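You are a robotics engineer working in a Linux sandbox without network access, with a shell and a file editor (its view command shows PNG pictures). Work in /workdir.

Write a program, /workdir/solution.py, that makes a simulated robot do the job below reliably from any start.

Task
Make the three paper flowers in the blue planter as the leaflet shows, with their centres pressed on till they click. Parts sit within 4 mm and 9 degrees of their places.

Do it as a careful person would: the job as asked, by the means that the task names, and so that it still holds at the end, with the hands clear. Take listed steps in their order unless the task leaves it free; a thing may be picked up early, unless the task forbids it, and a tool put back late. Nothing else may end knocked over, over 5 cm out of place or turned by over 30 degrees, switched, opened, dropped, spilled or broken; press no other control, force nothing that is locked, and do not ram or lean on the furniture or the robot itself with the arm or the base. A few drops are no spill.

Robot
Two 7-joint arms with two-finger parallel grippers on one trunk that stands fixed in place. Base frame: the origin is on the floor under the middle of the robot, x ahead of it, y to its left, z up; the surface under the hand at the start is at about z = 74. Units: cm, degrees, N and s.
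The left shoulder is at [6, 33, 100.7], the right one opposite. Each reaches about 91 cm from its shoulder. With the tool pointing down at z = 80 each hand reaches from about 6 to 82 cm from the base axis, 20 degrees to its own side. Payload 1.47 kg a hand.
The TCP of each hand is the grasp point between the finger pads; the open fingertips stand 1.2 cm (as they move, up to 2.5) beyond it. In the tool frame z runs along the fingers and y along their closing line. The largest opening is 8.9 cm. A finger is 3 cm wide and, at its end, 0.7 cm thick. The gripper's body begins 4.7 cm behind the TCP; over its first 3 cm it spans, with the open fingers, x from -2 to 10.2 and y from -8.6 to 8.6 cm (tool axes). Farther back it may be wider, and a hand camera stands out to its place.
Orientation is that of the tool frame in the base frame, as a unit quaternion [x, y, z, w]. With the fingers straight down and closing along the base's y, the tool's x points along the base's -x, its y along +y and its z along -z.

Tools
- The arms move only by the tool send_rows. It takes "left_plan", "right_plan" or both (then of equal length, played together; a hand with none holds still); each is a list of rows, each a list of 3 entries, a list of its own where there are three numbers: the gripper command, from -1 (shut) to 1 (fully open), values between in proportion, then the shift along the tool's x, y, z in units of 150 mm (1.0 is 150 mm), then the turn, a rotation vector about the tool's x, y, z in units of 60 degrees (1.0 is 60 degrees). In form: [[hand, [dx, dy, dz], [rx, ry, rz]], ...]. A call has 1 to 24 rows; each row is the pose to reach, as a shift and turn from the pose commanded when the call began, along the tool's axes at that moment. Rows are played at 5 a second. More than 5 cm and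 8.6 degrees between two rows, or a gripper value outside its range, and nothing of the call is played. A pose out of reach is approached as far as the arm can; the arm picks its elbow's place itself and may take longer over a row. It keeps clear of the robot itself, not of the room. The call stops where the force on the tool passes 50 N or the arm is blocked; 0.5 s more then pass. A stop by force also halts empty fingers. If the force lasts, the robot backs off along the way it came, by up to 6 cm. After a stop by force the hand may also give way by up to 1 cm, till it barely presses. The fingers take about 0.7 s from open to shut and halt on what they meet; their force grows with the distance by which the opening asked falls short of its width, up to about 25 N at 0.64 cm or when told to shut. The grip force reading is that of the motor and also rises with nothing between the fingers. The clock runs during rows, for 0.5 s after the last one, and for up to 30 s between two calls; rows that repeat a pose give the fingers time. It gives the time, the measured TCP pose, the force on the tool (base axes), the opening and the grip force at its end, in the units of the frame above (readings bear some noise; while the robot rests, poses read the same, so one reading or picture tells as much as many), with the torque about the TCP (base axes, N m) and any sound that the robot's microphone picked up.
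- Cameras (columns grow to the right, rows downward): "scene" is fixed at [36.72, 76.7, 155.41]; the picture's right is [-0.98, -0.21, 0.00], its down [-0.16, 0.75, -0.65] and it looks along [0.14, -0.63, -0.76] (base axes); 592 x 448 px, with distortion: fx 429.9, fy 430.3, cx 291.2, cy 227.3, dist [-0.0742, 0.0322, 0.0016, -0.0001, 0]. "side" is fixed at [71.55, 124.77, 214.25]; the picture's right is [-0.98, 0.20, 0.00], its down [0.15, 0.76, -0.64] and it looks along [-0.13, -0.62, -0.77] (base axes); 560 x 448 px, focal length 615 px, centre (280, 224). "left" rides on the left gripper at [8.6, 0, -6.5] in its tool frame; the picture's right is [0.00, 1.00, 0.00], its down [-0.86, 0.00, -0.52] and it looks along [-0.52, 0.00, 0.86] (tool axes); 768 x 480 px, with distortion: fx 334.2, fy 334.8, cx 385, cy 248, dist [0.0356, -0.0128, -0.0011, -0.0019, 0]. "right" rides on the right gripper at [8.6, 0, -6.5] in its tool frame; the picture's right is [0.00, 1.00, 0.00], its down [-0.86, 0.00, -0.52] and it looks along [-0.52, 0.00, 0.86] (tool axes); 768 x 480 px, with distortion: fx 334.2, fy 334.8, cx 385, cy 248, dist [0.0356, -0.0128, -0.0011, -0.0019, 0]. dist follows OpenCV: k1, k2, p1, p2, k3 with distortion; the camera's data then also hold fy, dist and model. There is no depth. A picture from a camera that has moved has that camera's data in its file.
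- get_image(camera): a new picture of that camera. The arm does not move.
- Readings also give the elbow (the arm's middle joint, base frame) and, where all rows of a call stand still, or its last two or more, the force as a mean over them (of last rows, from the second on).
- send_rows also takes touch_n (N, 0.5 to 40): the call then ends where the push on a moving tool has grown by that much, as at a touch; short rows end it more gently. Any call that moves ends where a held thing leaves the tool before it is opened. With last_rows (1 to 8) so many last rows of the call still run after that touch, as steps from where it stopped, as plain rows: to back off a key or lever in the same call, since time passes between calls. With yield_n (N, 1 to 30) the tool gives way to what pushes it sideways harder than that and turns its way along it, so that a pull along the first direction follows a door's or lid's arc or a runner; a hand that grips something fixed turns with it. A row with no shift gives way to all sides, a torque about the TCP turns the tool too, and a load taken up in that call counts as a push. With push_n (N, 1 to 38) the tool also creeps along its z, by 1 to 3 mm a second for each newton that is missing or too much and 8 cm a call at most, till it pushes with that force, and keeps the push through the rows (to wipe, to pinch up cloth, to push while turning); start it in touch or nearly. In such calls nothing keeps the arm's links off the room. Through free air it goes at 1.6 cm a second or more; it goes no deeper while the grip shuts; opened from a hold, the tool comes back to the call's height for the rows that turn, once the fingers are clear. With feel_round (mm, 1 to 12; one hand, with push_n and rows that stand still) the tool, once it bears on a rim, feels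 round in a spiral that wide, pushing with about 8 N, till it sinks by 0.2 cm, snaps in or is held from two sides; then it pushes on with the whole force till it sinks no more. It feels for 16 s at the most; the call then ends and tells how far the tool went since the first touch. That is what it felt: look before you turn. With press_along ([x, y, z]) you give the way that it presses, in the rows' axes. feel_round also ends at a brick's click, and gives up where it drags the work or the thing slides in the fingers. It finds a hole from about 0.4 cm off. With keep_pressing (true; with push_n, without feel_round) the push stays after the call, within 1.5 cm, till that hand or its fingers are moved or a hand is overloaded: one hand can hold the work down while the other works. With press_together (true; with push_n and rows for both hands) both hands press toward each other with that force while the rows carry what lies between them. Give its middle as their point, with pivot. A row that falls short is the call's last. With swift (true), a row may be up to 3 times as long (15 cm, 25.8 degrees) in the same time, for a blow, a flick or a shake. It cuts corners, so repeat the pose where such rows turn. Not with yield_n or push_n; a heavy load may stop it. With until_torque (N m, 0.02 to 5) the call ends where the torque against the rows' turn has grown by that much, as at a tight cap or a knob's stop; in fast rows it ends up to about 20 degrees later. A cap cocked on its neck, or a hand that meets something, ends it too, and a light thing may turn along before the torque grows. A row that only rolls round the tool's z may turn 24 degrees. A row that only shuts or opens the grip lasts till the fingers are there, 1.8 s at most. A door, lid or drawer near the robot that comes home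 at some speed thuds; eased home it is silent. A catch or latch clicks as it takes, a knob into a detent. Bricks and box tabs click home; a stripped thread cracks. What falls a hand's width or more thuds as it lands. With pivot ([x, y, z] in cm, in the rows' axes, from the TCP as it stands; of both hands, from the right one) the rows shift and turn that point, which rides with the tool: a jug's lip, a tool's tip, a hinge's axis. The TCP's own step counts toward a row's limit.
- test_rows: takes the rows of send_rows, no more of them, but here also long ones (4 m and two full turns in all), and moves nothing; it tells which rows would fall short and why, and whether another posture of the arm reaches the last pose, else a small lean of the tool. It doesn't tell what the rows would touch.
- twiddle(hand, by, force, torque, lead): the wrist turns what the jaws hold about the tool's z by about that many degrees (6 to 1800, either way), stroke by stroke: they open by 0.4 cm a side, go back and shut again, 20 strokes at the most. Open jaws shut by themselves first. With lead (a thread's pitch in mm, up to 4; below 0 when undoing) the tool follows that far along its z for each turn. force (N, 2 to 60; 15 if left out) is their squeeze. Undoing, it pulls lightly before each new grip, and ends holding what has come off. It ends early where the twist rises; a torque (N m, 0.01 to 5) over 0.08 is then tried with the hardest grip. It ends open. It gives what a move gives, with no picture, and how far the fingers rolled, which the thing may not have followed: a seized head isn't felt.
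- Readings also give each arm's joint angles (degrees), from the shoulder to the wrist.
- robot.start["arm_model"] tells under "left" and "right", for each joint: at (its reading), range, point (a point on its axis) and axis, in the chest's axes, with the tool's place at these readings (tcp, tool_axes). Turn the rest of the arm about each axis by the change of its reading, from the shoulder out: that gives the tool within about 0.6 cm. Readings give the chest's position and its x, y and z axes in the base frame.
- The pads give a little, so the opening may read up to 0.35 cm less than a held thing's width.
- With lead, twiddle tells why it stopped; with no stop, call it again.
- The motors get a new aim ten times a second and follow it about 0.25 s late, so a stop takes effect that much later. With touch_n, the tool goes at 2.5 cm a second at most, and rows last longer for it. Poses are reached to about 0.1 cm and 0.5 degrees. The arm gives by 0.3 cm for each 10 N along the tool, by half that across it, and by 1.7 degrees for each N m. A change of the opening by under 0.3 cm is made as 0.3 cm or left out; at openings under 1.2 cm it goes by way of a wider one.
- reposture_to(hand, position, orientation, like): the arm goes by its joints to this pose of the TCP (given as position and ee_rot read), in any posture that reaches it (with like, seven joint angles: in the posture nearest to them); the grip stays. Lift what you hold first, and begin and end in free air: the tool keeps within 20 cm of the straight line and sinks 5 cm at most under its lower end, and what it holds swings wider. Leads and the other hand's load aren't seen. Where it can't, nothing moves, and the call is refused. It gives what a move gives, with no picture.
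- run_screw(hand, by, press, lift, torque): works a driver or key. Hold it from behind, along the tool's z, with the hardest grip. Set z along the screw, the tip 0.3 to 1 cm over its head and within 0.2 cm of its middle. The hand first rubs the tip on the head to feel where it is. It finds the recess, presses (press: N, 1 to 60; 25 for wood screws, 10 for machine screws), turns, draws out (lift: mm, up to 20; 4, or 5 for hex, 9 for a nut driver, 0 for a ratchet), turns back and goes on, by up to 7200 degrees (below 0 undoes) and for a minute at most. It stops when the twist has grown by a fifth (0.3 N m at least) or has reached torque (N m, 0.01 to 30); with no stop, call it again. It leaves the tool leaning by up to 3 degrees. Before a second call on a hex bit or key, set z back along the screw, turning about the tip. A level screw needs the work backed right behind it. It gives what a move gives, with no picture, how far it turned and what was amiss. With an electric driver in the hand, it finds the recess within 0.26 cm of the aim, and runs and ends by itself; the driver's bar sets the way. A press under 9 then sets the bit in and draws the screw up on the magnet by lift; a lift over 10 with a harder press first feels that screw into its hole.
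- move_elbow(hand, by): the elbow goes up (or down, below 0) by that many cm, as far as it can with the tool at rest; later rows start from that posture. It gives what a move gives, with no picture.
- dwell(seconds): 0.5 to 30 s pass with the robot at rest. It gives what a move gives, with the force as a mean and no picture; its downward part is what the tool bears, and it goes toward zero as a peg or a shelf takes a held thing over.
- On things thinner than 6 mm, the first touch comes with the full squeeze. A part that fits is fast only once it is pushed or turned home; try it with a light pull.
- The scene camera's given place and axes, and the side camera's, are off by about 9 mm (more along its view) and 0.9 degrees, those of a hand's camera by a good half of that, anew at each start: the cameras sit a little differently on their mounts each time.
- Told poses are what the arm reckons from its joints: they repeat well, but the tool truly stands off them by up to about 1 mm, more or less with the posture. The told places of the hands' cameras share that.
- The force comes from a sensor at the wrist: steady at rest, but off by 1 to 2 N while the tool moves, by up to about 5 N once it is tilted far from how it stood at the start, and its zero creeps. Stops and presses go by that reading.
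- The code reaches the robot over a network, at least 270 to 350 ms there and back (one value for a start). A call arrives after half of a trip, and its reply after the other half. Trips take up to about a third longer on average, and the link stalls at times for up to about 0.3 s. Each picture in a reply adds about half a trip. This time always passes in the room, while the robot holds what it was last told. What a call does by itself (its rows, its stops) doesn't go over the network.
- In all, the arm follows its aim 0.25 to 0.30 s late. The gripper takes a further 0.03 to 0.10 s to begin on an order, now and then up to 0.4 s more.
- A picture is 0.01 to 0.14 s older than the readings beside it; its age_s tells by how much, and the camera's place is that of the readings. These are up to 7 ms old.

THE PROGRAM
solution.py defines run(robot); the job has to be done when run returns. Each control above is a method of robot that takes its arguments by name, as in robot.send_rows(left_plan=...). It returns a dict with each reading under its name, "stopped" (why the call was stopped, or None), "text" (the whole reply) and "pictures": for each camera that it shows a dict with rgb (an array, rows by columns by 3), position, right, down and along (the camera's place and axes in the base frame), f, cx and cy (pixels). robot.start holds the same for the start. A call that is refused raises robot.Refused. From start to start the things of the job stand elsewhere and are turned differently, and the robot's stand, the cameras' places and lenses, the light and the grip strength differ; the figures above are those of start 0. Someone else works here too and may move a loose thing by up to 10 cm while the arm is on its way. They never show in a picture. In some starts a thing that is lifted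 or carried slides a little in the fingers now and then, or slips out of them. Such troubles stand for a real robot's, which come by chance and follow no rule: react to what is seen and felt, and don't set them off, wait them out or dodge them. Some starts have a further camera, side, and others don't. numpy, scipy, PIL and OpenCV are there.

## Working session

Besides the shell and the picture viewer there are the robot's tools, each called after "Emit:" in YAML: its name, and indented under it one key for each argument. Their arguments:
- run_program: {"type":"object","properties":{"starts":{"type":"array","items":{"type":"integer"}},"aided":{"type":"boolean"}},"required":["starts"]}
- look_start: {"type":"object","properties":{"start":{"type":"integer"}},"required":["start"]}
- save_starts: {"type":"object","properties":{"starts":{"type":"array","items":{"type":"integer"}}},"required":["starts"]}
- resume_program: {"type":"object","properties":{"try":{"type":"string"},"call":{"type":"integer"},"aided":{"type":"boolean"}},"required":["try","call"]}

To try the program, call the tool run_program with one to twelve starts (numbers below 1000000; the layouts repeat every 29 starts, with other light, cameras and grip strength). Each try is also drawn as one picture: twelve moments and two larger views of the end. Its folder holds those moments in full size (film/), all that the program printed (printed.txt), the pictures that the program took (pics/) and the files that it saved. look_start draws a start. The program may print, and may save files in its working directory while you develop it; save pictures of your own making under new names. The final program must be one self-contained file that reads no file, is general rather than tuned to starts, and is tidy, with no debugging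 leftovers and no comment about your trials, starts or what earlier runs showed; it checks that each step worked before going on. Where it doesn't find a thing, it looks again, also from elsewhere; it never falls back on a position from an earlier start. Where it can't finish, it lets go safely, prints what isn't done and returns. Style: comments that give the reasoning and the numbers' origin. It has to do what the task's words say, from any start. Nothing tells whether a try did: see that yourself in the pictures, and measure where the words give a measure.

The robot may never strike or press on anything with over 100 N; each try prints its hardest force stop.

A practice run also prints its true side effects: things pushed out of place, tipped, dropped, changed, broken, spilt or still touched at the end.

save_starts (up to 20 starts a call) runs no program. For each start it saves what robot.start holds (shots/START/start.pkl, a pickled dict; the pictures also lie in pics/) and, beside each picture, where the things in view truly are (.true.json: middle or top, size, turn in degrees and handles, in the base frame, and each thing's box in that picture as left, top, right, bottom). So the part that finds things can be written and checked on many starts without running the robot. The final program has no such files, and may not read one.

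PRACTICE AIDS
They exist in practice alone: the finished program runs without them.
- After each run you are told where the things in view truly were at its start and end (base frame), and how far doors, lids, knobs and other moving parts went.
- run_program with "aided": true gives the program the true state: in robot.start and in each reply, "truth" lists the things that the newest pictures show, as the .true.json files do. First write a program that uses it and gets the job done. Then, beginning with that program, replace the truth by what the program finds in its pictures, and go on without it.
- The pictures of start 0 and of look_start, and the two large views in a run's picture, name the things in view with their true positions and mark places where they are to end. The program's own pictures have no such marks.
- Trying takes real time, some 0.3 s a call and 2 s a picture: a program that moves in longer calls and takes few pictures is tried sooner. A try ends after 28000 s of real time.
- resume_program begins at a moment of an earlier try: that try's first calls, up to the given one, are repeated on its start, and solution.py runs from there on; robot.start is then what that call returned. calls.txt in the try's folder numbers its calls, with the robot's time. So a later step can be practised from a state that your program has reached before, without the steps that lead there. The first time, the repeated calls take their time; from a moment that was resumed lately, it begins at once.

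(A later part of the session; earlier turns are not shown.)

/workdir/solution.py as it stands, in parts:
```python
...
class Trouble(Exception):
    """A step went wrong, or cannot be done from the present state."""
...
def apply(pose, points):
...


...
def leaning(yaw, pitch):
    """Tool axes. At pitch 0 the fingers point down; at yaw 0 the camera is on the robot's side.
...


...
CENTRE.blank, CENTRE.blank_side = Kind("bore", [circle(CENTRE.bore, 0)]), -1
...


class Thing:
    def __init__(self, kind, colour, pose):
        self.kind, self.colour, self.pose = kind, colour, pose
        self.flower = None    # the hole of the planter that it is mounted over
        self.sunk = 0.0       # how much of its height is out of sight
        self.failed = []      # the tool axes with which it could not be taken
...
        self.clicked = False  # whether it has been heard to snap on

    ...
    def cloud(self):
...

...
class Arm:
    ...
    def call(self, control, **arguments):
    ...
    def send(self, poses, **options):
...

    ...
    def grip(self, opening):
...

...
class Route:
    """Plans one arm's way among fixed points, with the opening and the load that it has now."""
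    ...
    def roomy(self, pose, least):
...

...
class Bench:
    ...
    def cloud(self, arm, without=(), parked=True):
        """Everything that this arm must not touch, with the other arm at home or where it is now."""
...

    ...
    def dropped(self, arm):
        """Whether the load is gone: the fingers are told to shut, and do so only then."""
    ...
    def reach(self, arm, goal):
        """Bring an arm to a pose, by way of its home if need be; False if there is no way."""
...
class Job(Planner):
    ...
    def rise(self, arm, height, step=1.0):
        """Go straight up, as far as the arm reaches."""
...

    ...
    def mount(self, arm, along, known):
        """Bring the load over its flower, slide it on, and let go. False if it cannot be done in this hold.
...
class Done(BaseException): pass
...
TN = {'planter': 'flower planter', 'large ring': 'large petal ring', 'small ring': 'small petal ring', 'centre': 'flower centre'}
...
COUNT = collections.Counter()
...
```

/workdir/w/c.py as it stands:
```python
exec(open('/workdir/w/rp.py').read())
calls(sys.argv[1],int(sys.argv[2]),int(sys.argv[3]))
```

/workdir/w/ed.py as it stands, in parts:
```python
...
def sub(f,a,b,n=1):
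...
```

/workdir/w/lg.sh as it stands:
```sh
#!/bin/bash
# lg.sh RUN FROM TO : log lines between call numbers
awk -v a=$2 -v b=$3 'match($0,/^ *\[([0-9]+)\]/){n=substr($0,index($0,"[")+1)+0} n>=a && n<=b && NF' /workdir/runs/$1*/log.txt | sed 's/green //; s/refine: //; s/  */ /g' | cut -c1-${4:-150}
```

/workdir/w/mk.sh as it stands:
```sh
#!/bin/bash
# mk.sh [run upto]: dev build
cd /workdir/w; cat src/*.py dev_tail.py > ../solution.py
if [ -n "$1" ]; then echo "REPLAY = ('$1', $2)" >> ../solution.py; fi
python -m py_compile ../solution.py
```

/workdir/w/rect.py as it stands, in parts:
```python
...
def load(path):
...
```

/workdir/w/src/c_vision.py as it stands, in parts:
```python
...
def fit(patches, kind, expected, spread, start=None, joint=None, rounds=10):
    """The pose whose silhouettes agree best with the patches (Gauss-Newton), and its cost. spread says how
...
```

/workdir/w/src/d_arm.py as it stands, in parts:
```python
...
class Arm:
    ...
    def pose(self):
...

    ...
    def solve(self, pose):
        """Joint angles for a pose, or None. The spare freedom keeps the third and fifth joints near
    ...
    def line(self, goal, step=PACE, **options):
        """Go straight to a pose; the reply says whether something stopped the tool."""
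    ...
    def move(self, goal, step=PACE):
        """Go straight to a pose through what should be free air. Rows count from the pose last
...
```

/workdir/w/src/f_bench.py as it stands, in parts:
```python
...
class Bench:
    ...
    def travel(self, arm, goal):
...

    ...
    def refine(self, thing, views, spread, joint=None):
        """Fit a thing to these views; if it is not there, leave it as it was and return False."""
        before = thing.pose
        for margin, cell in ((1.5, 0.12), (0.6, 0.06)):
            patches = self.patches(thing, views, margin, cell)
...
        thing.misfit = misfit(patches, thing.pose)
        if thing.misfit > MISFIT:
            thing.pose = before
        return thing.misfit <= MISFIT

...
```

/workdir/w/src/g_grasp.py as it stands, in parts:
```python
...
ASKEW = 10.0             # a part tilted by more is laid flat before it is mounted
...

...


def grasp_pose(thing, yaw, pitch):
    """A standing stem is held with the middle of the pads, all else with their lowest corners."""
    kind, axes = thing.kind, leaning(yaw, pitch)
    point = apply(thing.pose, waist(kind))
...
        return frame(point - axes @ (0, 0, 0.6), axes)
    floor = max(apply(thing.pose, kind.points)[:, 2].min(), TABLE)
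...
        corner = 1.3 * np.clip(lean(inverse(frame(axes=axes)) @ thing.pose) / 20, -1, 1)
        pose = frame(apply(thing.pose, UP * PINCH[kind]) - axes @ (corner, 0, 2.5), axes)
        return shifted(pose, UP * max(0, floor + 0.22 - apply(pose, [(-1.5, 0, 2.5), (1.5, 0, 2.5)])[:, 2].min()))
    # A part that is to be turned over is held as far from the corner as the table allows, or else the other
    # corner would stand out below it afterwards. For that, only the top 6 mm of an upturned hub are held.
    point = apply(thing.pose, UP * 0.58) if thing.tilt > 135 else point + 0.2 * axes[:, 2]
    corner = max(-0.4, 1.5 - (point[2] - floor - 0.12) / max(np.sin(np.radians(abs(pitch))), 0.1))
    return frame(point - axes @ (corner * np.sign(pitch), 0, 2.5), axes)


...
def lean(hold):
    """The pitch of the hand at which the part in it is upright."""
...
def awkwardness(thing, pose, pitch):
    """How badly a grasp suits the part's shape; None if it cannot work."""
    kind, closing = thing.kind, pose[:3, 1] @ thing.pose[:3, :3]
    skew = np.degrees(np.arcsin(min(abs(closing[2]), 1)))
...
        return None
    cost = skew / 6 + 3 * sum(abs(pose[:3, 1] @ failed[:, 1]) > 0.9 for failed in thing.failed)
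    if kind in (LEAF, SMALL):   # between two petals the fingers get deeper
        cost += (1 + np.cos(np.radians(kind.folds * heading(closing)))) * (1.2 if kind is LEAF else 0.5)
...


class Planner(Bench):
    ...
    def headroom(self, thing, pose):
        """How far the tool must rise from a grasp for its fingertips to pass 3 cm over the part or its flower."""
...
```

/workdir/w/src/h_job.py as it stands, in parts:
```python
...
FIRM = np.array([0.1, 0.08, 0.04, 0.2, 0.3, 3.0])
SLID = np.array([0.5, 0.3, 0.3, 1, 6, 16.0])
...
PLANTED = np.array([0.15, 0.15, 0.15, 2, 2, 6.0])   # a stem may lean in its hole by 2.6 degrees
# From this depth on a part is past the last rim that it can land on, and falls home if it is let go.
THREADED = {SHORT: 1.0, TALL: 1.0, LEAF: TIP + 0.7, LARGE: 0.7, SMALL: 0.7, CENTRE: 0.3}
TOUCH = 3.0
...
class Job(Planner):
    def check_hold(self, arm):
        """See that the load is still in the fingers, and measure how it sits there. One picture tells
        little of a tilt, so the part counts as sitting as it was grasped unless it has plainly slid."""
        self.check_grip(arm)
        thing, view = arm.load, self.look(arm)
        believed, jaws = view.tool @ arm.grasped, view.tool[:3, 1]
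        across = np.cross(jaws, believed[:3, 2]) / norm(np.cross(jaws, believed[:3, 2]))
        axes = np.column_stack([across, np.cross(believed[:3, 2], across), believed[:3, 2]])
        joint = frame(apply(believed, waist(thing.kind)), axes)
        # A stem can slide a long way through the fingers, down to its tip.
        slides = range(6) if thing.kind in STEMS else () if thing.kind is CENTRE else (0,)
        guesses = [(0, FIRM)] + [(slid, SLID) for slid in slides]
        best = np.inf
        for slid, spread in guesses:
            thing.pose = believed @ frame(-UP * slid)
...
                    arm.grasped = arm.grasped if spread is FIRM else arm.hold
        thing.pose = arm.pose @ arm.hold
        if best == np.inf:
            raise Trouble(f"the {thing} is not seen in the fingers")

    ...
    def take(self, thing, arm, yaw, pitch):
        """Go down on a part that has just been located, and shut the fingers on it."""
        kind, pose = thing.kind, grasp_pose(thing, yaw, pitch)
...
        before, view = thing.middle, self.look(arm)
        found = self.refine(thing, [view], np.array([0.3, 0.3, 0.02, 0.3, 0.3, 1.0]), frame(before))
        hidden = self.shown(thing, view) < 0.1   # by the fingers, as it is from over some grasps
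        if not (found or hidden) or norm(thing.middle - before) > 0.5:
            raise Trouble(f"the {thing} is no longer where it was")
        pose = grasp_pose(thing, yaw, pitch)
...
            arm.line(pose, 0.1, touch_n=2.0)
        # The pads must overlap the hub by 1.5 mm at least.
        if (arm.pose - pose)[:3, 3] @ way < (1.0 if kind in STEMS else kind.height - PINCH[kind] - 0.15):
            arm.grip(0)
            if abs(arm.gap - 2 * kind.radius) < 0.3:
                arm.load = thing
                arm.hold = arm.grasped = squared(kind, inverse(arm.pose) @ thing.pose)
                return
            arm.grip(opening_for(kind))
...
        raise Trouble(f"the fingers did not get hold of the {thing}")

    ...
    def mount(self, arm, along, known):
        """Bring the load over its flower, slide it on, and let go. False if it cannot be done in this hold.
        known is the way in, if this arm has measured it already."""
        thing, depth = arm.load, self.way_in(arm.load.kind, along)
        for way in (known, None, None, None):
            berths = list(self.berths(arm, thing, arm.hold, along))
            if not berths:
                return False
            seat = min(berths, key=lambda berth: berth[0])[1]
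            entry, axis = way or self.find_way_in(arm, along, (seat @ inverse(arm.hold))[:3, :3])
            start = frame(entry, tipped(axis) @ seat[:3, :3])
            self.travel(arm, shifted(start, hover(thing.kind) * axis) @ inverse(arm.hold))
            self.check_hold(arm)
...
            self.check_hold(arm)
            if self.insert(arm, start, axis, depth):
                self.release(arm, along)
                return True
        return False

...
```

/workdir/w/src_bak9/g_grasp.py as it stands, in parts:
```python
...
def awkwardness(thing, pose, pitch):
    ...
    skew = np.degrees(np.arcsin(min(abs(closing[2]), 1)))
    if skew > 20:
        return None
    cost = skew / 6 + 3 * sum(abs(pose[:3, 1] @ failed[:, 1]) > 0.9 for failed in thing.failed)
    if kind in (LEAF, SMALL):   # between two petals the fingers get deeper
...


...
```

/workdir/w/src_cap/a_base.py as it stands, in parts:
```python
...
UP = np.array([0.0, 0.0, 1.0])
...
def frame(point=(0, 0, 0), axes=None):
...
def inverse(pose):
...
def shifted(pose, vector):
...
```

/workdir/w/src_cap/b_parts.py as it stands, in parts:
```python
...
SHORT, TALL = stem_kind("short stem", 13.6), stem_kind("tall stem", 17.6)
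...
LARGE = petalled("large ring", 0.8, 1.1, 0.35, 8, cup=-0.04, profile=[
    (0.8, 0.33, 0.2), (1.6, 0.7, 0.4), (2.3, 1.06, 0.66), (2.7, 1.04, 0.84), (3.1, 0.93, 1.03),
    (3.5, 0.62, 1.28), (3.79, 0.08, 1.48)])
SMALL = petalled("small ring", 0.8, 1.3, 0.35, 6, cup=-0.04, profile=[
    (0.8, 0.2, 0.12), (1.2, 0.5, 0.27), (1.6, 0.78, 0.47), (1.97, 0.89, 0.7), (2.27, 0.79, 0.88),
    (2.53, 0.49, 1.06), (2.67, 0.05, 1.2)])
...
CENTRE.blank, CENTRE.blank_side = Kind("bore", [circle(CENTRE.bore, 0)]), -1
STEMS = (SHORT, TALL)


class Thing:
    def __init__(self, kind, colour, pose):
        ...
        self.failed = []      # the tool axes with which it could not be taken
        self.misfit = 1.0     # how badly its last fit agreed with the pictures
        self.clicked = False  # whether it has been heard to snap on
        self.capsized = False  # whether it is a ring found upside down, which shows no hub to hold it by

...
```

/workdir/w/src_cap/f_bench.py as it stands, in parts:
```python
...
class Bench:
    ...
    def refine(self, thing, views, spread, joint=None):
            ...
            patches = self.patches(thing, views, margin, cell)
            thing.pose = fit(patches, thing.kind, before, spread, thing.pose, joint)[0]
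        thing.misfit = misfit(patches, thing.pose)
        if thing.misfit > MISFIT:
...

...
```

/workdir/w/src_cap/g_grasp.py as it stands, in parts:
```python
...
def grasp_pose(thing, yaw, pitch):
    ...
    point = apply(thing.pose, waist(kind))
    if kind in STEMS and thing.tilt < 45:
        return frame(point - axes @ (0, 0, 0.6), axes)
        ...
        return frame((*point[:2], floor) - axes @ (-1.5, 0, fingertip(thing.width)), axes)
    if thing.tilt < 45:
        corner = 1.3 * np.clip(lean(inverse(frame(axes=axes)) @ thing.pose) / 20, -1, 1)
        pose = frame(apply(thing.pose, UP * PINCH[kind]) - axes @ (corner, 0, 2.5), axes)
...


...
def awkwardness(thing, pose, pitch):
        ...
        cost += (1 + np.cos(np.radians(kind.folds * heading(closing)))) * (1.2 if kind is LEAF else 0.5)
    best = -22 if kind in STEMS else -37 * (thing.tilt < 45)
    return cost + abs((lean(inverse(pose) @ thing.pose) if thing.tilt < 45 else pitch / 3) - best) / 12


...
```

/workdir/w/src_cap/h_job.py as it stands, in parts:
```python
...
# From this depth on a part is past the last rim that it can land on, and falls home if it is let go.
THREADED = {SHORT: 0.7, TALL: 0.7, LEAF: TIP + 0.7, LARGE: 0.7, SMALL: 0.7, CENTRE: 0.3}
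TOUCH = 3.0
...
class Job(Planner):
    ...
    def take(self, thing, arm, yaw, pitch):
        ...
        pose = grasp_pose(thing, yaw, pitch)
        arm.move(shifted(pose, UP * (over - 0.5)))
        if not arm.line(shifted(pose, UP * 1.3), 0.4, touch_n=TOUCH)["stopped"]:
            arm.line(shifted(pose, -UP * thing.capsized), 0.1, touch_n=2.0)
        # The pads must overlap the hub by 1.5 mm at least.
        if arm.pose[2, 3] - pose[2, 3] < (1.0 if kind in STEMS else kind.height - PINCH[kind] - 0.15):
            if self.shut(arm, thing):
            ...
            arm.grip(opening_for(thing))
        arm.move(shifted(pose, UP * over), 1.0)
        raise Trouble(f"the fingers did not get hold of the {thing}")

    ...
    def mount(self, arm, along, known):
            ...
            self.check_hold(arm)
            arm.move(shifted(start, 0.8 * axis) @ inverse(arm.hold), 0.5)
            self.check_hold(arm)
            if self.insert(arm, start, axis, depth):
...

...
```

```bash
cd /workdir/w; cp -r src src_bak9; cat ed.py; cat > e9.py <<'E'
from ed import *
sub('b_parts','STEMS = (SHORT, TALL)\n','STEMS, RINGS = (SHORT, TALL), (LARGE, SMALL)\n')
sub('b_parts','''        self.misfit = 1.0     # how badly its last fit agreed with the pictures
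''','''        self.misfit = 1.0     # the share of it that disagreed with the pictures in its last fit
        self.cost = np.inf    # that fit's sum of squares, which also shows small disagreements
''')
sub('f_bench','''            thing.pose = fit(patches, thing.kind, before, spread, thing.pose, joint)[0]
''','''            thing.pose, thing.cost = fit(patches, thing.kind, before, spread, thing.pose, joint)
''')
sub('h_job','''        best = np.inf
        for slid, spread in guesses:
            thing.pose = believed @ frame(-UP * slid)
            if best > 0.05 and self.refine(thing, [view], spread, joint) and thing.misfit < best - 0.05:
                best, arm.hold = thing.misfit, inverse(view.tool) @ thing.pose
                arm.grasped = arm.grasped if spread is FIRM else arm.hold
''','''        best = np.inf
        for slid, spread in guesses:
            thing.pose = believed @ frame(-UP * slid)
            if best > NOISE and self.refine(thing, [view], spread, joint):
                cost = thing.cost if spread is FIRM else 2 * thing.cost + NOISE   # a looser fit always gains a little
                if cost < best:
                    best, arm.hold = cost, inverse(view.tool) @ thing.pose
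                    arm.grasped = arm.grasped if spread is FIRM else arm.hold
''')
sub('h_job','''PLANTED = ''','''NOISE = 25.0   # so much of a fit's cost may come from the blur and grain of a picture
PLANTED = ''')
sub('h_job','THREADED = {SHORT: 0.7, TALL: 0.7,','THREADED = {SHORT: 1.0, TALL: 1.0,')
sub('h_job','''            arm.move(shifted(start, 0.8 * axis) @ inverse(arm.hold), 0.5)
''','''            if arm.line(shifted(start, 0.8 * axis) @ inverse(arm.hold), 0.4, touch_n=TOUCH)["stopped"]:
                arm.move(shifted(arm.pose, 0.8 * axis), 0.4)   # the load hangs lower than it seemed to
''')
sub('h_job','''        kind, pose = thing.kind, grasp_pose(thing, yaw, pitch)
        over = self.headroom(thing, pose)
        self.travel(arm, shifted(pose, UP * over))
''','''        kind, pose = thing.kind, grasp_pose(thing, yaw, pitch)
        # The petals of a ring that is askew or on edge leave its hub open only along its axis.
        way = thing.pose[:3, 2] if kind in RINGS and by_top(thing) and thing.tilt > ASKEW else UP
        over = 1.3 * way * [1, 1, 0] + UP * self.headroom(thing, pose)
        self.travel(arm, shifted(pose, over))
''')
sub('h_job','''        arm.move(shifted(pose, UP * (over - 0.5)))
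        if not arm.line(shifted(pose, UP * 1.3), 0.4, touch_n=TOUCH)["stopped"]:
''','''        arm.move(shifted(pose, over - 0.5 * UP))
        if not arm.line(shifted(pose, 1.3 * way), 0.4, touch_n=TOUCH)["stopped"]:
''')
sub('h_job','''        if arm.pose[2, 3] - pose[2, 3] < (1.0''','''        if (arm.pose - pose)[:3, 3] @ way < (1.0''')
sub('h_job','''        arm.move(shifted(pose, UP * over), 1.0)
''','''        arm.move(shifted(arm.pose, 1.3 * way), 0.4)
        arm.move(shifted(pose, over), 1.0)
''')
sub('g_grasp','''def grasp_pose(thing''','''def by_top(thing):
    """Whether a part is taken from its top, rather than from its side or foot in order to be turned over."""
    return thing.tilt < (100 if thing.kind in RINGS else 45)


def grasp_pose(thing''')
sub('g_grasp','''    if kind in STEMS and thing.tilt < 45:''','''    if kind in STEMS and by_top(thing):''')
sub('g_grasp','''    if thing.tilt < 45:
        corner''','''    if by_top(thing):
        corner''')
sub('g_grasp','''    if skew > 20:
        return None
''','''    leant = lean(inverse(pose) @ thing.pose)
    if skew > 20 or by_top(thing) and abs(leant) > 62:   # at more, the side of the pad would meet the petals
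        return None
''')
sub('g_grasp','''    best = -22 if kind in STEMS else -37 * (thing.tilt < 45)
    return cost + abs((lean(inverse(pose) @ thing.pose) if thing.tilt < 45 else pitch / 3) - best) / 12
''','''    best = -22 if kind in STEMS else -37 * by_top(thing)
    return cost + abs((leant if by_top(thing) else pitch / 3) - best) / 12
''')
E
python e9.py; ./mk.sh 064_start97 619; python - <<'E'
import pickle
R=pickle.load(open('/workdir/runs/064_start97/rec.pkl','rb'))
print([S['n'] for S in R['snaps'] if S['what']=='add'])
E
```

```text
def path(f):
    return f if '/' in f or f.startswith('dev') else '/workdir/w/src/'+f+('' if f.endswith('.py') else '.py')
def sub(f,a,b,n=1):
    f=path(f); s=open(f).read(); assert a in s,(f,a); open(f,'w').write(s.replace(a,b,n))
def cut(f,a,b,new):
    f=path(f); s=open(f).read(); i=s.index(a); j=s.index(b,i+1); open(f,'w').write(s[:i]+new+s[j:])
[60, 88, 119, 155, 194, 240, 259, 308, 333, 379, 422, 456, 489, 528, 566, 594, 661, 672, 683, 694, 705]
```

```bash
cd /workdir/w; ./mk.sh 064_start97 594; tail -2 ../solution.py; sed -n 592,597p ../runs/064_start97/calls.txt | cut -c1-150
```

```text
    print('\n'.join(l[:75] for l in text.split('\n') if l.startswith(('Trying', 'Aside', 'Adjust', 'Cannot', 'The ', 'Giving', 'Not done', 'Done', 'cut', 'calls', 'Traceback')))[-400:])
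REPLAY = ('064_start97', 594)
592 1182.4 s get_image
593 1183.8 s send_rows
594 1184.8 s send_rows
595 1187.1 s send_rows
596 1187.5 s get_image
597 1190.8 s send_rows
```

Emit:
resume_program:
  try: "064_start97"
  call: 594
  aided: true

```text
start 97: the program ran to its end; ended at 2279 s after 566 calls; force stops 0; side effects: none; picture: runs/065_start97/film.png
truly, at the start (base frame, cm): flower planter middle [50.5, 6.8, 76.3], turned -99.0 degrees; short stem middle [49.9, 28.5, 81.6], turned 90.0 degrees; leaf pair middle [84.0, -28.7, 74.7], turned 12.0 degrees; large petal ring middle [37.1, 32.0, 74.7], turned -157.0 degrees; small petal ring middle [56.5, -19.4, 75.4], turned -11.0 degrees; tall stem middle [71.1, 28.5, 83.6], turned 90.0 degrees; leaf pair middle [59.1, -29.1, 75.5], turned 126.0 degrees; large petal ring middle [71.1, 39.5, 75.5], turned 90.0 degrees; small petal ring middle [39.2, -18.7, 74.6], turned -40.0 degrees; short stem middle [60.5, 28.5, 81.6], turned 90.0 degrees; leaf pair middle [49.0, -37.4, 74.7], turned -155.0 degrees; large petal ring middle [60.5, 39.5, 75.5], turned 90.0 degrees; small petal ring middle [70.2, -14.5, 75.4], turned 30.0 degrees; flower centre middle [58.8, -0.1, 74.8], turned 125.0 degrees; flower centre middle [58.5, -8.5, 75.6], turned 133.0 degrees; flower centre middle [72.1, 6.0, 74.8], turned -172.0 degrees
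truly, at the end (base frame, cm): flower planter middle [42.5, 11.1, 76.3], turned -96.0 degrees; short stem middle [41.6, 2.3, 82.0], turned 114.0 degrees; leaf pair middle [42.5, 11.0, 81.2], turned 120.0 degrees; large petal ring middle [41.6, 2.4, 86.4], turned 174.0 degrees; small petal ring middle [41.5, 2.3, 87.5], turned 84.0 degrees; tall stem middle [42.4, 11.1, 84.0], turned 75.0 degrees; leaf pair middle [43.4, 19.9, 81.2], turned -61.0 degrees; large petal ring middle [42.5, 11.1, 90.4], turned 39.0 degrees; small petal ring middle [22.5, 39.7, 74.6], turned -92.0 degrees; short stem middle [43.4, 19.9, 82.0], turned 55.0 degrees; leaf pair middle [41.6, 2.3, 81.2], turned -62.0 degrees; large petal ring middle [43.4, 19.8, 86.4], turned -96.0 degrees; small petal ring middle [43.4, 19.8, 87.5], turned 144.0 degrees; flower centre middle [58.8, -0.1, 74.8], turned 125.0 degrees; flower centre middle [58.5, -8.5, 75.6], turned 134.0 degrees; flower centre middle [72.1, 6.0, 74.8], turned -172.0 degrees
ng is in sight.
Trying again: no orange small ring is in sight.
Trying again: the right arm was stopped: stopped (left hand): the held thin
Trying again: the fingers did not get hold of the orange small ring.
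Adjusting by stripping white small ring
Adjusting pink large ring [0.04 0.16 8.72]
Trying again: the right arm fell short.
Trying again: the right arm fell short.
cut short
calls 1159 cpu 147
```

```bash
cd /workdir/w; ./lg.sh 065_start97 611 700 150 | grep -v "choose\|make_out" | head -40; grep -n "^Trying\|^The \|^Adjust" ../runs/065_start97/log.txt | cut -c1-140
```

```text
[640] 2v FAILED orange small ring [47.71 53.16 75.11] y48 t17 mf 0.51 | err [ 16.74 18.14 -23.57] yaw 7 tilt 27
[640] 2v FAILED orange small ring [47.83 51.94 75.72] y36 t41 mf 0.38 | err [ 17. 17.26 -23.09] yaw -5 tilt 27
[659] 3v FAILED orange small ring [47.89 52.76 75.26] y-10 t13 mf 0.45 | err [ 4.37 32.96 -11.6 ] yaw 28 tilt 0
[659] 3v FAILED orange small ring [66.85 52.32 76.07] y-6 t20 mf 0.43 | err [ 23.39 32.63 -10.82] yaw -28 tilt 0
[668] 3v FAILED orange small ring [47.89 52.76 75.26] y-10 t13 mf 0.45 | err [ 16.97 17.86 -23.3 ] yaw 9 tilt 28
[668] 3v FAILED orange small ring [66.85 52.32 76.07] y-6 t20 mf 0.43 | err [ 23.39 32.63 -10.82] yaw -28 tilt 0
[676] 3v FAILED orange small ring [47.89 52.76 75.26] y-10 t13 mf 0.45 | err [ 16.97 17.76 -23.3 ] yaw 9 tilt 28
[688] 3v FAILED orange small ring [47.89 52.76 75.26] y-10 t13 mf 0.45 | err [ 16.97 17.86 -23.3 ] yaw 9 tilt 28
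Trying again: no orange small ring is in sight.
24:Trying again: no orange small ring is in sight.
42:Trying again: no orange small ring is in sight.
54:Trying again: no orange small ring is in sight.
64:Trying again: the right arm was stopped: stopped (left hand): the held thing left the tool; the commanded pose is now the measured one.
80:Trying again: the fingers did not get hold of the orange small ring.
89:Adjusting by stripping white small ring
104:Adjusting pink large ring [0.04 0.16 8.72]
141:Trying again: the right arm fell short.
147:Trying again: the right arm fell short.
```

```bash
cd /workdir/w; head -12 ../runs/065_start97/log.txt | cut -c1-150; python c.py 065_start97 595 606; sed -n 55,150p ../runs/065_start97/log.txt | grep -v "choose\|FAILED\|^$" | sed 's/refine: //; s/  */ /g' | cut -c1-140
```

```text
[598] refine: 2v FAILED orange small ring [42.5  11.18 90.85] y84 t0 mf 1.00 | err [-0.9  -8.72  4.  ] yaw 2 tilt 0
[598] refine: 2v FAILED orange small ring [42.5  11.18 90.85] y99 t0 mf 1.00 | err [-0.9  -8.72  4.  ] yaw 17 tilt 0
[598] refine: 2v FAILED orange small ring [42.5  11.18 90.85] y114 t0 mf 1.00 | err [-0.9  -8.72  4.  ] yaw -28 tilt 0
[598] refine: 2v FAILED orange small ring [42.5  11.18 90.85] y129 t0 mf 1.00 | err [-0.9  -8.72  4.  ] yaw -13 tilt 0
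[598] fell_home: False
[619] make_out: False orange small ring [47.6 53.1 74.4] y0 t0 mf 1.00 | err [ 16.7   18.   -24.25] yaw 19 tilt 27
[619] make_out: False orange small ring [41.3 30.3 74.4] y22 t0 mf 1.00 | err [ -2.1   10.4  -12.45] yaw 0 tilt 0
[640] refine: 2v FAILED orange small ring [47.71 53.16 75.11] y48 t17 mf 0.51 | err [ 16.74  18.14 -23.57] yaw 7 tilt 27
[640] make_out: False orange small ring [47.71 53.16 75.11] y48 t17 mf 0.51 | err [ 16.74  18.14 -23.57] yaw 7 tilt 27
[640] refine: 2v FAILED orange small ring [47.83 51.94 75.72] y36 t41 mf 0.38 | err [ 17.    17.26 -23.09] yaw -5 tilt 27
[640] make_out: False orange small ring [47.83 51.94 75.72] y36 t41 mf 0.38 | err [ 17.    17.26 -23.09] yaw -5 tilt 27
[659] refine: 3v FAILED orange small ring [47.89 52.76 75.26] y-10 t13 mf 0.45 | err [  4.37  32.96 -11.6 ] yaw 28 tilt 0
595 send_rows left 7 {} [44.96, 17.4, 101.74] J [31, -34, -11, 154, -1, 25, -10] F [0.7, -0.1, 0.2] gap 1.48  
596 get_image 654_left.png
597 send_rows left 11 {} [38.29, 6.17, 101.84] J [31, -34, 10, 153, -1, 26, 11] F [0.4, -0.2, 0.3] gap 1.48  
598 get_image 656_left.png
599 reposture_to left 0 {'like': [-4.4, -44.2, -0.0, 144.8, 0.0, 79.4, -4.4]} [31.96, 35.16, 102.06] J [-4, -44, 0, 145, 0, 79, -4] F [0.3, -0.1, 0.4] gap 1.48  
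600 reposture_to right 0 {'like': [30.8, -17.8, 0.0, 142.9, -0.0, 19.9, 0.0]} [47.9, -8.07, 101.02] J [31, -18, 0, 143, 0, 20, 0] F [0.1, -0.2, -1.4] gap 2.2  
601 get_image 659_right.png
602 reposture_to right 0 {'like': [16.1, 19.2, -0.0, 99.8, -0.0, 26.0, 0.0]} [71.99, -14.07, 101.0] J [16, 19, 0, 100, 0, 26, -1] F [0.0, -0.1, -2.1] gap 2.2  
603 get_image 661_right.png
604 reposture_to right 0 {'like': [-4.5, 10.9, -0.0, 111.2, -0.0, 22.9, 0.0]} [69.95, -38.15, 100.98] J [-4, 11, 0, 111, 1, 23, -1] F [0.4, -0.2, -2.1] gap 2.2  
605 get_image 663_right.png
606 send_rows right 14 {} [53.88, -46.0, 101.01] J [-10, -16, -5, 142, -5, 20, 4] F [0.1, 0.0, -2.9] gap 2.2  
[916] fell_home: False
[937] make_out: False orange small ring [47.6 53.4 74.4] y0 t0 mf 1.00 | err [ 16.8 18.3 -24.05] yaw 17 tilt 30
[937] make_out: False orange small ring [41.6 30. 74.4] y22 t0 mf 1.00 | err [ -1.8 10.1 -12.45] yaw 0 tilt 0
 [953] reposture_to ['heard: thud']
 [953] STOP reposture_to stopped (left hand): the held thing left the tool; the commanded pose is now the measured one
Trying again: the right arm was stopped: stopped (left hand): the held thing left the tool; the commanded pose is now the measured one.
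[958] fell_home: False
[979] make_out: False orange small ring [22.7 39.6 74.4] y22 t0 mf 1.00
[979] make_out: False orange small ring [48.2 53.4 74.4] y0 t0 mf 1.00
[1000] 3v orange small ring [22.44 39.7 75.23] y28 t176 mf 0.11
[1000] make_out: True orange small ring [22.44 39.7 75.23] y28 t176 mf 0.11
 [1006] send_rows ["right hand out of reach, approached as far as the arm can: row 10 (row 10: the arm would meet the robot's body; short by
 [1007] send_rows ["right hand out of reach, approached as far as the arm can: row 1 (row 1: the arm would meet the robot's body; short by 0
[1008] 2v orange small ring [22.57 39.73 75.2 ] y28 t179 mf 0.01
[1010] 1v orange small ring [22.56 39.7 75.18] y28 t179 mf 0.04
Trying again: the fingers did not get hold of the orange small ring.
[1020] 2v pink large ring [41.67 2.41 85.73] y-6 t0 mf 0.00 | err [0.07 0.01 0.08] yaw -0 tilt 0
[1020] 2v white small ring [41.58 2.35 86.95] y144 t0 mf 0.01 | err [0.08 0.05 0.1 ] yaw 0 tilt 0
[1024] 2v green leaf pair [41.67 2.4 80.48] y119 t1 mf 0.00 | err [ 0.09 0.11 -0.02] yaw 1 tilt 0
[1024] review: [[0.0, 0.1, 0.0], [0.0, 0.1, 0.0], [0.0, 0.1, -0.5], [0.1, 0.1, -0.0]]
[1029] 2v pink large ring [43.33 19.79 85.74] y-177 t1 mf 0.01 | err [-0.07 -0. 0.09] yaw -0 tilt 0
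[1029] 2v white small ring [43.35 19.9 87.04] y142 t0 mf 0.04 | err [-0.06 -0. 0.19] yaw 0 tilt 0
[1036] 2v green leaf pair [43.38 19.91 80.52] y-61 t1 mf 0.00 | err [-0.02 0. 0.02] yaw -0 tilt 0
[1036] review: [[0.1, 0.1, 0.0], [0.1, 0.0, -0.2], [0.0, 0.2, 8.7], [0.2, 0.1, -1.7]]
Adjusting by stripping white small ring
[1043] 2v white small ring [43.36 19.92 86.91] y142 t0 mf 0.01 | err [-0.04 0.02 0.06] yaw 0 tilt 0
[1043] inspect: white small ring errors [ 0.06 0.05 -1.57] clock 2040.1 cpu 123
[1045] 1v white small ring [43.34 19.95 86.9 ] y142 t0 mf 0.00 | err [-0.06 0.05 0.05] yaw 0 tilt 0
[1049] take: gap 1.6 above plan 0.03 F [-0.9 0.1 0.3]
[1051] 1v white small ring [43.37 19.92 90.92] y143 t0 mf 0.00 | err [-0.03 0.02 0.07] yaw 1 tilt 0
[1051] 1v white small ring [43.38 19.92 90.92] y143 t1 mf 0.00 | err [-0.03 0.01 0.07] yaw 1 tilt 0
[1051] check_hold: waist [-1.19 0.03 2.4 ] lean -37.9 roll -0.0 gap 1.6
 [1052] REFUSED reposture_to it found no way there; nothing moved [ 59. 22. -2. 121. -83. 15. 104.] [ -2. -20. -0. 128. 39. 77. -103.]
[1062] 2v white small ring [ 37.99 -15.92 74. ] y-157 t1 mf 0.01 | err [0.09 0.07 0.05] yaw 0 tilt 0
[1062] lay_down: done
[1066] 2v purple large ring [42.47 11.13 89.74] y-51 t0 mf 0.01 | err [-0.03 0.03 0.09] yaw -0 tilt 0
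[1070] 2v green leaf pair [42.4 11.09 80.37] y120 t1 mf 0.00 | err [-0.09 0.1 -0.13] yaw 0 tilt 0
[1070] review: [[0.1, 0.3, 0.0], [-0.1, 0.1, 1.3], [0.0, 0.0, -0.1]]
Adjusting pink large ring [0.04 0.16 8.72]
[1075] 2v pink large ring [43.38 19.81 85.65] y-177 t0 mf 0.01 | err [-0.02 0.01 0. ] yaw -0 tilt 0
[1075] inspect: pink large ring errors [-0.05 0.12 8.84] clock 2106.3 cpu 127
[1077] 1v pink large ring [43.35 19.86 85.65] y-177 t0 mf 0.00 | err [-0.06 0.06 0. ] yaw -0 tilt 0
[1081] take: gap 1.56 above plan -0.01 F [-0.6 0.1 0.3]
[1084] slide: gone 3.15/3.10 F [-0.8 0.3 1.2]
[1090] 2v pink large ring [43.32 19.81 85.7 ] y174 t0 mf 0.01 | err [-0.07 0.01 0.05] yaw 0 tilt 0
[1090] inspect: pink large ring errors [0. 0.15 0.06] clock 2132.3 cpu 127
[1094] 2v pink large ring [43.31 19.82 85.71] y174 t0 mf 0.01 | err [-0.09 0.02 0.06] yaw 0 tilt 0
[1094] inspect: pink large ring errors [ 0.01 0.15 -0.01] clock 2140.9 cpu 131
[1094] find_way_in: entry [43.29 19.79 88.8 ] less hole [-0.12 -0.14] axis [-0.01 -0.01 1. ]
[1102] 2v white small ring [ 37.99 -15.91 74.06] y-157 t1 mf 0.00 | err [0.08 0.08 0.11] yaw 0 tilt 0
[1108] 2v white small ring [ 38.01 -15.94 74.01] y-157 t0 mf 0.01 | err [0.11 0.06 0.06] yaw 0 tilt 0
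[1110] 1v white small ring [ 37.95 -15.93 74. ] y-157 t0 mf 0.00 | err [0.05 0.07 0.05] yaw 0 tilt 0
[1114] take: gap 1.6 above plan 0.05 F [-0.9 0.1 0.5]
[1116] 1v white small ring [ 37.92 -15.93 76.93] y-157 t0 mf 0.00 | err [ 0.02 0.06 -0.02] yaw 0 tilt 0
[1116] check_hold: waist [-1.16 0. 2.44] lean -24.6 roll -0.0 gap 1.6
[1121] 1v white small ring [43.27 19.85 91.26] y145 t1 mf 0.00 | err [-0.04 0.04 0.01] yaw 1 tilt 1
[1121] check_hold: waist [-1.2 0.02 2.44] lean -24.5 roll -0.0 gap 1.6
[1123] 1v white small ring [43.28 19.67 89.6 ] y144 t1 mf 0.00 | err [-0.03 0.07 -0.05] yaw 0 tilt 1
[1123] 1v white small ring [43.27 19.73 89.5 ] y145 t2 mf 0.00 | err [-0.03 0.11 -0.15] yaw 1 tilt 1
[1123] check_hold: waist [-1.2 0.02 2.44] lean -24.5 roll -0.0 gap 1.6
[1127] slide: gone 1.93/1.95 F [-0.8 0. 1. ]
[1133] 2v white small ring [43.4 19.83 86.93] y144 t0 mf 0.01 | err [0. 0.02 0.08] yaw 0 tilt 0
[1133] inspect: white small ring errors [0.08 0.1 0.09] clock 2214.4 cpu 138
[1140] 2v orange small ring [22.58 39.76 75.15] y28 t178 mf 0.01 | err [ 0.08 0.03 -0.1 ] yaw 0 tilt 180
 [1143] send_rows ['right hand out of reach, approached as far as the arm can: row 5 (row 5: the arm would meet the other arm; short by 1.2 
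 [1144] send_rows ['right hand out of reach, approached as far as the arm can: row 1 (row 1: the arm would meet the other arm; short by 1.2 
Trying again: the right arm fell short.
[1151] 2v orange small ring [22.57 39.76 75.17] y28 t178 mf 0.01 | err [ 0.08 0.04 -0.08] yaw 0 tilt 180
 [1154] send_rows ['right hand out of reach, approached as far as the arm can: row 5 (row 5: the arm would meet the other arm; short by 1.3 
 [1155] send_rows ['right hand out of reach, approached as far as the arm can: row 1 (row 1: the arm would meet the other arm; short by 1.2 
Trying again: the right arm fell short.
cut short
calls 1159 cpu 147
```

```bash
cd /workdir/w; python - <<'E'
import pickle
R=pickle.load(open('/workdir/runs/064_start97/rec.pkl','rb'))
print([(S['n'],S['things'][S['thing']]['kind']) for S in R['snaps'] if S['what']=='mount'])
E
cat > t_edge.py <<'E'

_mount0 = Job.mount
def _mount(self, arm, along, known):
    if not DROPS: return _mount0(self, arm, along, known)
    a, s, h, more = DROPS.pop(0); t = arm.load
    top = max([u.top for u in self.things if u.flower is not None and abs(u.flower - a) < 2 and abs(s) < 2] + [self.planter.top])
    p = apply(self.planter.pose, (a, s, 0)); p[2] = top + h
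    for yaw in range(0, 360, 20):
        axes = leaning(yaw + 120, lean(arm.hold) + more); goal = frame(p - axes @ apply(arm.hold, t.kind.middle), axes)
        if Route(arm, self.cloud(arm)).roomy(shifted(goal, 2 * UP), 1.0) and self.reach(arm, shifted(goal, 2 * UP)): break
    arm.line(goal, 0.3, touch_n=3)
    print('DROPPING', t, t.middle)
    arm.grip(4); arm.send([arm.pose] * 10); self.rise(arm, 6); arm.grip(0); self.dropped(arm); self.slips = 0
    print('LANDED', [(u['centre'], u['tilt']) for u in arm.call('get_image', camera='scene')['truth'] if u['name'] == TN.get(t.kind.name, t.kind.name)])
    COUNT.clear()
    raise Trouble('test drop')
Job.mount = _mount
_mf0 = Job.make_flowers
def _mf(self):
    arm = [a for a in self.arms if a.load][0]; n = sum(u.flower is not None for u in self.things)
    try: self.mount(arm, 0, None)
    except Trouble: pass
    tasks = self.tasks
    def some():
        if sum(u.flower is not None for u in self.things) > n: raise Done()
        return ((f, a, 40) for f, a, _ in tasks())
    self.tasks = some
    _mf0(self)
Job.make_flowers = _mf
Job.stand_back = lambda self: None
E
cat > te.sh <<'E'
#!/bin/bash
cd /workdir/w; ./mk.sh $1 $2; echo "DROPS = $3" >> ../solution.py; cat t_edge.py >> ../solution.py
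E
chmod +x te.sh
```

```text
[(105, 'short stem'), (138, 'short stem'), (180, 'tall stem'), (214, 'leaf pair'), (284, 'leaf pair'), (351, 'leaf pair'), (400, 'large ring'), (440, 'large ring'), (474, 'large ring'), (512, 'small ring'), (550, 'small ring'), (586, 'small ring')]
```

```bash
cd /workdir/w; ./te.sh 064_start97 586 "[(0,0.7,1.2,0),(0,-0.7,1.2,0),(0.2,1.0,1.5,25),(0.2,-1.0,1.5,-25),(0,0.55,1.0,0)]"
```

```text
(no output)
```

Emit:
resume_program:
  try: "064_start97"
  call: 586
  aided: true

```text
start 97: the program ran to its end; ended at 1794 s after 315 calls; force stops 0; side effects: none; picture: runs/066_start97/film.png
truly, at the start (base frame, cm): flower planter middle [50.5, 6.8, 76.3], turned -99.0 degrees; short stem middle [49.9, 28.5, 81.6], turned 90.0 degrees; leaf pair middle [84.0, -28.7, 74.7], turned 12.0 degrees; large petal ring middle [37.1, 32.0, 74.7], turned -157.0 degrees; small petal ring middle [56.5, -19.4, 75.4], turned -11.0 degrees; tall stem middle [71.1, 28.5, 83.6], turned 90.0 degrees; leaf pair middle [59.1, -29.1, 75.5], turned 126.0 degrees; large petal ring middle [71.1, 39.5, 75.5], turned 90.0 degrees; small petal ring middle [39.2, -18.7, 74.6], turned -40.0 degrees; short stem middle [60.5, 28.5, 81.6], turned 90.0 degrees; leaf pair middle [49.0, -37.4, 74.7], turned -155.0 degrees; large petal ring middle [60.5, 39.5, 75.5], turned 90.0 degrees; small petal ring middle [70.2, -14.5, 75.4], turned 30.0 degrees; flower centre middle [58.8, -0.1, 74.8], turned 125.0 degrees; flower centre middle [58.5, -8.5, 75.6], turned 133.0 degrees; flower centre middle [72.1, 6.0, 74.8], turned -172.0 degrees
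truly, at the end (base frame, cm): flower planter middle [42.5, 11.7, 76.3], turned -96.0 degrees; short stem middle [41.6, 2.9, 82.0], turned 109.0 degrees; leaf pair middle [42.6, 11.7, 81.2], turned 138.0 degrees; large petal ring middle [41.6, 2.8, 86.4], turned -151.0 degrees; small petal ring middle [41.7, 2.9, 87.5], turned 120.0 degrees; tall stem middle [42.6, 11.7, 84.0], turned 96.0 degrees; leaf pair middle [43.4, 20.5, 81.2], turned -61.0 degrees; large petal ring middle [42.6, 11.6, 90.4], turned 107.0 degrees; small petal ring middle [42.5, 11.7, 91.5], turned -165.0 degrees; short stem middle [43.4, 20.5, 82.0], turned 56.0 degrees; leaf pair middle [41.7, 3.0, 81.2], turned -57.0 degrees; large petal ring middle [43.4, 20.5, 86.4], turned -87.0 degrees; small petal ring middle [43.4, 20.5, 87.5], turned 142.0 degrees; flower centre middle [58.8, -0.1, 74.8], turned 125.0 degrees; flower centre middle [58.5, -8.5, 75.6], turned 134.0 degrees; flower centre middle [72.1, 6.0, 74.8], turned -172.0 degrees
ng again: no way home for the right arm.
Trying again: no way home for the right arm.
The orange small ring slipped from the fingers.
Trying again: test drop.
The orange small ring slipped from the fingers.
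Trying again: test drop.
Trying again: the fingers did not get hold of the orange small ring.
The orange small ring slipped from the fingers.
Trying again: test drop.
cut short
calls 901 cpu 54
```

```bash
cd /workdir/w; grep -v "FAILED\|^$\|make_out" ../runs/066_start97/log.txt | sed 's/refine: //; s/  */ /g; s/orange small ring/osr/' | uniq | cut -c1-150 | head -90
```

```text
DROPPING osr [40.66 -2.11 86.02]
The osr slipped from the fingers.
LANDED [([41.2, 3.2, 87.5], 2), ([40.1, -2.9, 74.6], 0), ([43.4, 20.4, 87.5], 0)]
[598] fell_home: False
[640] 2v osr [40.21 -2.87 74.1 ] y-2 t3 mf 0.07 | err [0.08 0.04 0.15] yaw -0 tilt 0
[640] choose: osr [40. -3.] cost 7.1 right (245, -46) True
[644] 2v purple large ring [42.56 11.69 89.73] y-52 t1 mf 0.01 | err [0.06 0.01 0.08] yaw -1 tilt 0
[644] inspect: purple large ring errors [ 0.03 0.52 -0.55] clock 1293.7 cpu 13
[644] find_way_in: entry [42.57 11.81 92.8 ] less hole [0.07 0.63] axis [0. 0.04 1. ]
[650] 2v osr [40.14 -2.85 74.03] y-3 t2 mf 0.03 | err [0.02 0.03 0.08] yaw -1 tilt 0
[650] choose: osr [40. -3.] cost 6.6 right (240, -46) True
[653] 1v osr [40.14 -2.88 74.05] y-2 t2 mf 0.01 | err [0.03 0.01 0.1 ] yaw -0 tilt 0
[657] take: gap 1.48 above plan 0.06 F [ 0.1 -0.9 -0.2]
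[659] 1v osr [40.14 -2.8 76.99] y3 t2 mf 0.07 | err [ 0.02 -0.01 0.04] yaw -0 tilt 1
[659] 1v osr [40.12 -2.82 76.98] y3 t1 mf 0.07 | err [ 0.03 -0.01 0.03] yaw -0 tilt 1
[659] check_hold: waist [-1.21 0.03 2.48] lean -44.0 roll -0.0 gap 1.48
DROPPING osr [40.22 -2.74 77.83]
The osr slipped from the fingers.
LANDED [([41.6, 2.9, 87.5], 0), ([40.2, -2.8, 74.6], 0), ([43.4, 20.5, 87.5], 0)]
Trying again: test drop.
Trying again: no way home for the right arm.
[686] fell_home: False
[699] 2v osr [40.38 -2.75 74.13] y3 t4 mf 0.10 | err [0.14 0.06 0.17] yaw -0 tilt 0
[699] choose: osr [40. -3.] cost 7.2 right (245, -46) True
[703] 2v purple large ring [42.55 11.77 89.73] y-52 t2 mf 0.01 | err [ 0.05 -0.01 0.08] yaw -1 tilt 0
[703] inspect: purple large ring errors [ 0.03 0.6 -0.55] clock 1406.7 cpu 24
[703] find_way_in: entry [42.56 11.9 92.8 ] less hole [0.07 0.73] axis [0. 0.05 1. ]
[709] 2v osr [40.32 -2.75 74.1 ] y3 t1 mf 0.02 | err [0.11 0.03 0.15] yaw 0 tilt 0
[709] choose: osr [40. -3.] cost 6.5 right (245, -46) True
[712] 1v osr [40.29 -2.76 74.11] y3 t1 mf 0.01 | err [0.08 0.02 0.16] yaw 0 tilt 0
[716] take: gap 1.48 above plan 0.02 F [ 0.1 -1. 0.1]
[718] 1v osr [40.27 -2.72 77.06] y8 t1 mf 0.00 | err [0.07 0.07 0.11] yaw -1 tilt 1
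[718] check_hold: waist [-1.22 0.02 2.46] lean -44.9 roll -0.0 gap 1.48
DROPPING osr [41.61 11.56 93.64]
The osr slipped from the fingers.
LANDED [([41.6, 2.9, 87.5], 0), ([41.4, 10.4, 92.1], 48), ([43.4, 20.5, 87.5], 0)]
Trying again: test drop.
[732] fell_home: False
[774] 4v osr [41.62 10.82 91.7 ] y23 t49 mf 0.04 | err [ 0.03 -0.03 0.03] yaw -12 tilt 48
[774] choose: osr [41. 10.] cost 16.2 left (45, 0) False
[781] 2v osr [41.6 10.81 91.72] y24 t49 mf 0.04 | err [ 0.02 -0.05 0.05] yaw -11 tilt 48
[781] choose: osr [41. 10.] cost 16.2 left (45, 0) False
[784] 1v osr [41.65 10.82 91.7 ] y23 t49 mf 0.04 | err [ 0.06 -0.03 0.03] yaw -12 tilt 48
[788] take: gap 1.52 above plan -0.01 F [-0.8 0.1 0.4]
[790] 1v osr [41.77 10.89 94.67] y22 t46 mf 0.12 | err [-0.06 -0.05 0.02] yaw -11 tilt 45
[790] 1v osr [42.01 11.15 94.36] y22 t48 mf 0.10 | err [ 0.17 0.2 -0.31] yaw -11 tilt 45
[790] check_hold: waist [-1.3 0.15 2.44] lean -46.2 roll -0.1 gap 1.52
[800] 2v osr [ 38.02 -16.05 74.07] y165 t1 mf 0.02 | err [0.11 0.05 0.12] yaw 0 tilt 0
[800] lay_down: done
[800] choose: osr [ 38. -16.] cost 1.7 left (165, -25) True
[805] 2v purple large ring [42.52 11.78 89.77] y-50 t3 mf 0.02 | err [0.01 0.02 0.12] yaw 1 tilt 0
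[805] inspect: purple large ring errors [0.07 0.61 0.47] clock 1609.5 cpu 41
[805] find_way_in: entry [42.52 11.93 92.8 ] less hole [0.02 0.75] axis [0. 0.05 1. ]
[811] 2v osr [ 38.02 -16.03 74.03] y165 t1 mf 0.02 | err [0.11 0.06 0.08] yaw 0 tilt 0
[811] choose: osr [ 38. -16.] cost 1.7 left (165, -25) True
[813] 1v osr [ 37.99 -16.08 74.05] y165 t1 mf 0.03 | err [0.09 0.02 0.1 ] yaw 0 tilt 0
[817] take: gap 1.48 above plan 0.10 F [-0.2 0. 0.1]
[819] 1v osr [ 38.1 -16.12 77.03] y156 t0 mf 0.05 | err [ 0. -0.03 0.08] yaw 1 tilt 0
[819] 1v osr [ 37.97 -16.07 76.85] y156 t6 mf 0.04 | err [-0.06 0. -0.11] yaw 1 tilt 0
[819] check_hold: waist [-1.18 0.04 2.48] lean -25.2 roll 0.0 gap 1.48
DROPPING osr [43.46 11.3 93.44]
The osr slipped from the fingers.
LANDED [([41.6, 2.9, 87.5], 0), ([44.0, 10.3, 91.9], 45), ([43.4, 20.5, 87.5], 0)]
Trying again: test drop.
[832] fell_home: False
[853] 2v osr [43.77 10.65 91.57] y46 t46 mf 0.05 | err [0.12 0.04 0.12] yaw -0 tilt 45
[853] choose: osr [44. 10.] cost 13.2 left (135, 0) False
[858] 2v osr [43.67 10.64 91.58] y46 t46 mf 0.04 | err [0.02 0.03 0.13] yaw 0 tilt 45
[858] choose: osr [44. 10.] cost 13.2 left (135, 0) False
[860] 1v osr [43.69 10.66 91.56] y46 t46 mf 0.05 | err [0.03 0.05 0.11] yaw -0 tilt 45
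Trying again: the fingers did not get hold of the osr.
[867] choose: osr [44. 10.] cost 16.1 left (135, 0) False
[872] 2v osr [44.96 13.26 90.48] y62 t8 mf 0.02 | err [-0.04 0.05 0.02] yaw -1 tilt 7
[872] choose: osr [45. 13.] cost 4.3 right (255, -25) True
[878] 2v osr [45.04 13.31 90.54] y62 t8 mf 0.02 | err [0.03 0.1 0.08] yaw -1 tilt 7
[878] choose: osr [45. 13.] cost 4.3 right (255, -25) True
[880] 1v osr [45.03 13.29 90.54] y62 t8 mf 0.02 | err [0.03 0.08 0.08] yaw -1 tilt 7
[884] take: gap 1.6 above plan 0.07 F [-0.4 -0.3 0.6]
[886] 1v osr [45.02 13.3 93.46] y63 t8 mf 0.06 | err [ 0.04 -0.01 0.01] yaw -0 tilt 7
[886] 1v osr [45.01 13.26 93.42] y62 t10 mf 0.06 | err [ 0.04 -0.03 -0.04] yaw -1 tilt 7
[886] check_hold: waist [-1.29 0.02 2.46] lean -33.1 roll 0.1 gap 1.6
DROPPING osr [42.67 11.62 93.01]
The osr slipped from the fingers.
LANDED [([41.7, 2.9, 87.5], 0), ([42.5, 11.7, 91.5], 0), ([43.4, 20.5, 87.5], 0)]
Trying again: test drop.
[901] 2v osr [42.48 11.66 90.94] y76 t2 mf 0.03 | err [-0.01 -0.02 0.09] yaw 1 tilt 0
[901] fell_home: True
cut short
calls 901 cpu 54
```

```bash
cd /workdir/w; python - <<'E'
s=open('t_edge.py').read()
a=s.index("    a, s, h, more = DROPS"); b=s.index("    print('LANDED'")
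s=s[:a]+'''    point, yaws, tilt = DROPS.pop(0); t = arm.load
    for yaw in yaws:
        axes = leaning(yaw, lean(arm.hold) + tilt); goal = frame(np.array(point) - axes @ apply(arm.hold, t.kind.middle), axes)
        if Route(arm, self.cloud(arm)).roomy(shifted(goal, 6 * UP), 1.0) and arm.solve(goal) is not None and self.reach(arm, shifted(goal, 6 * UP)): break
    else:
        print('NO DROP', arm.name); raise Trouble('no drop')
    arm.line(goal, 0.2, touch_n=2)
    print('DROPPING', t, t.middle, t.tilt, t.pose[:3, 2])
    arm.grip(2.3); arm.send([arm.pose] * 6); arm.move(shifted(arm.pose, t.pose[:3, 2] * 3 + UP), 0.3); self.rise(arm, 6); arm.grip(0); self.dropped(arm); self.slips = 0
'''+s[b:]
open('t_edge.py','w').write(s)
E
./te.sh 064_start97 586 "[((43.5,11.2,92.7),(185,170,200,155,215),68),((43.5,11.2,92.7),(170,200,155,215,185),72),((46.3,17,76.9),(174,165,185),70),((43.5,11.2,92.7),(200,155,215,185),65)]"
```

```text
(no output)
```

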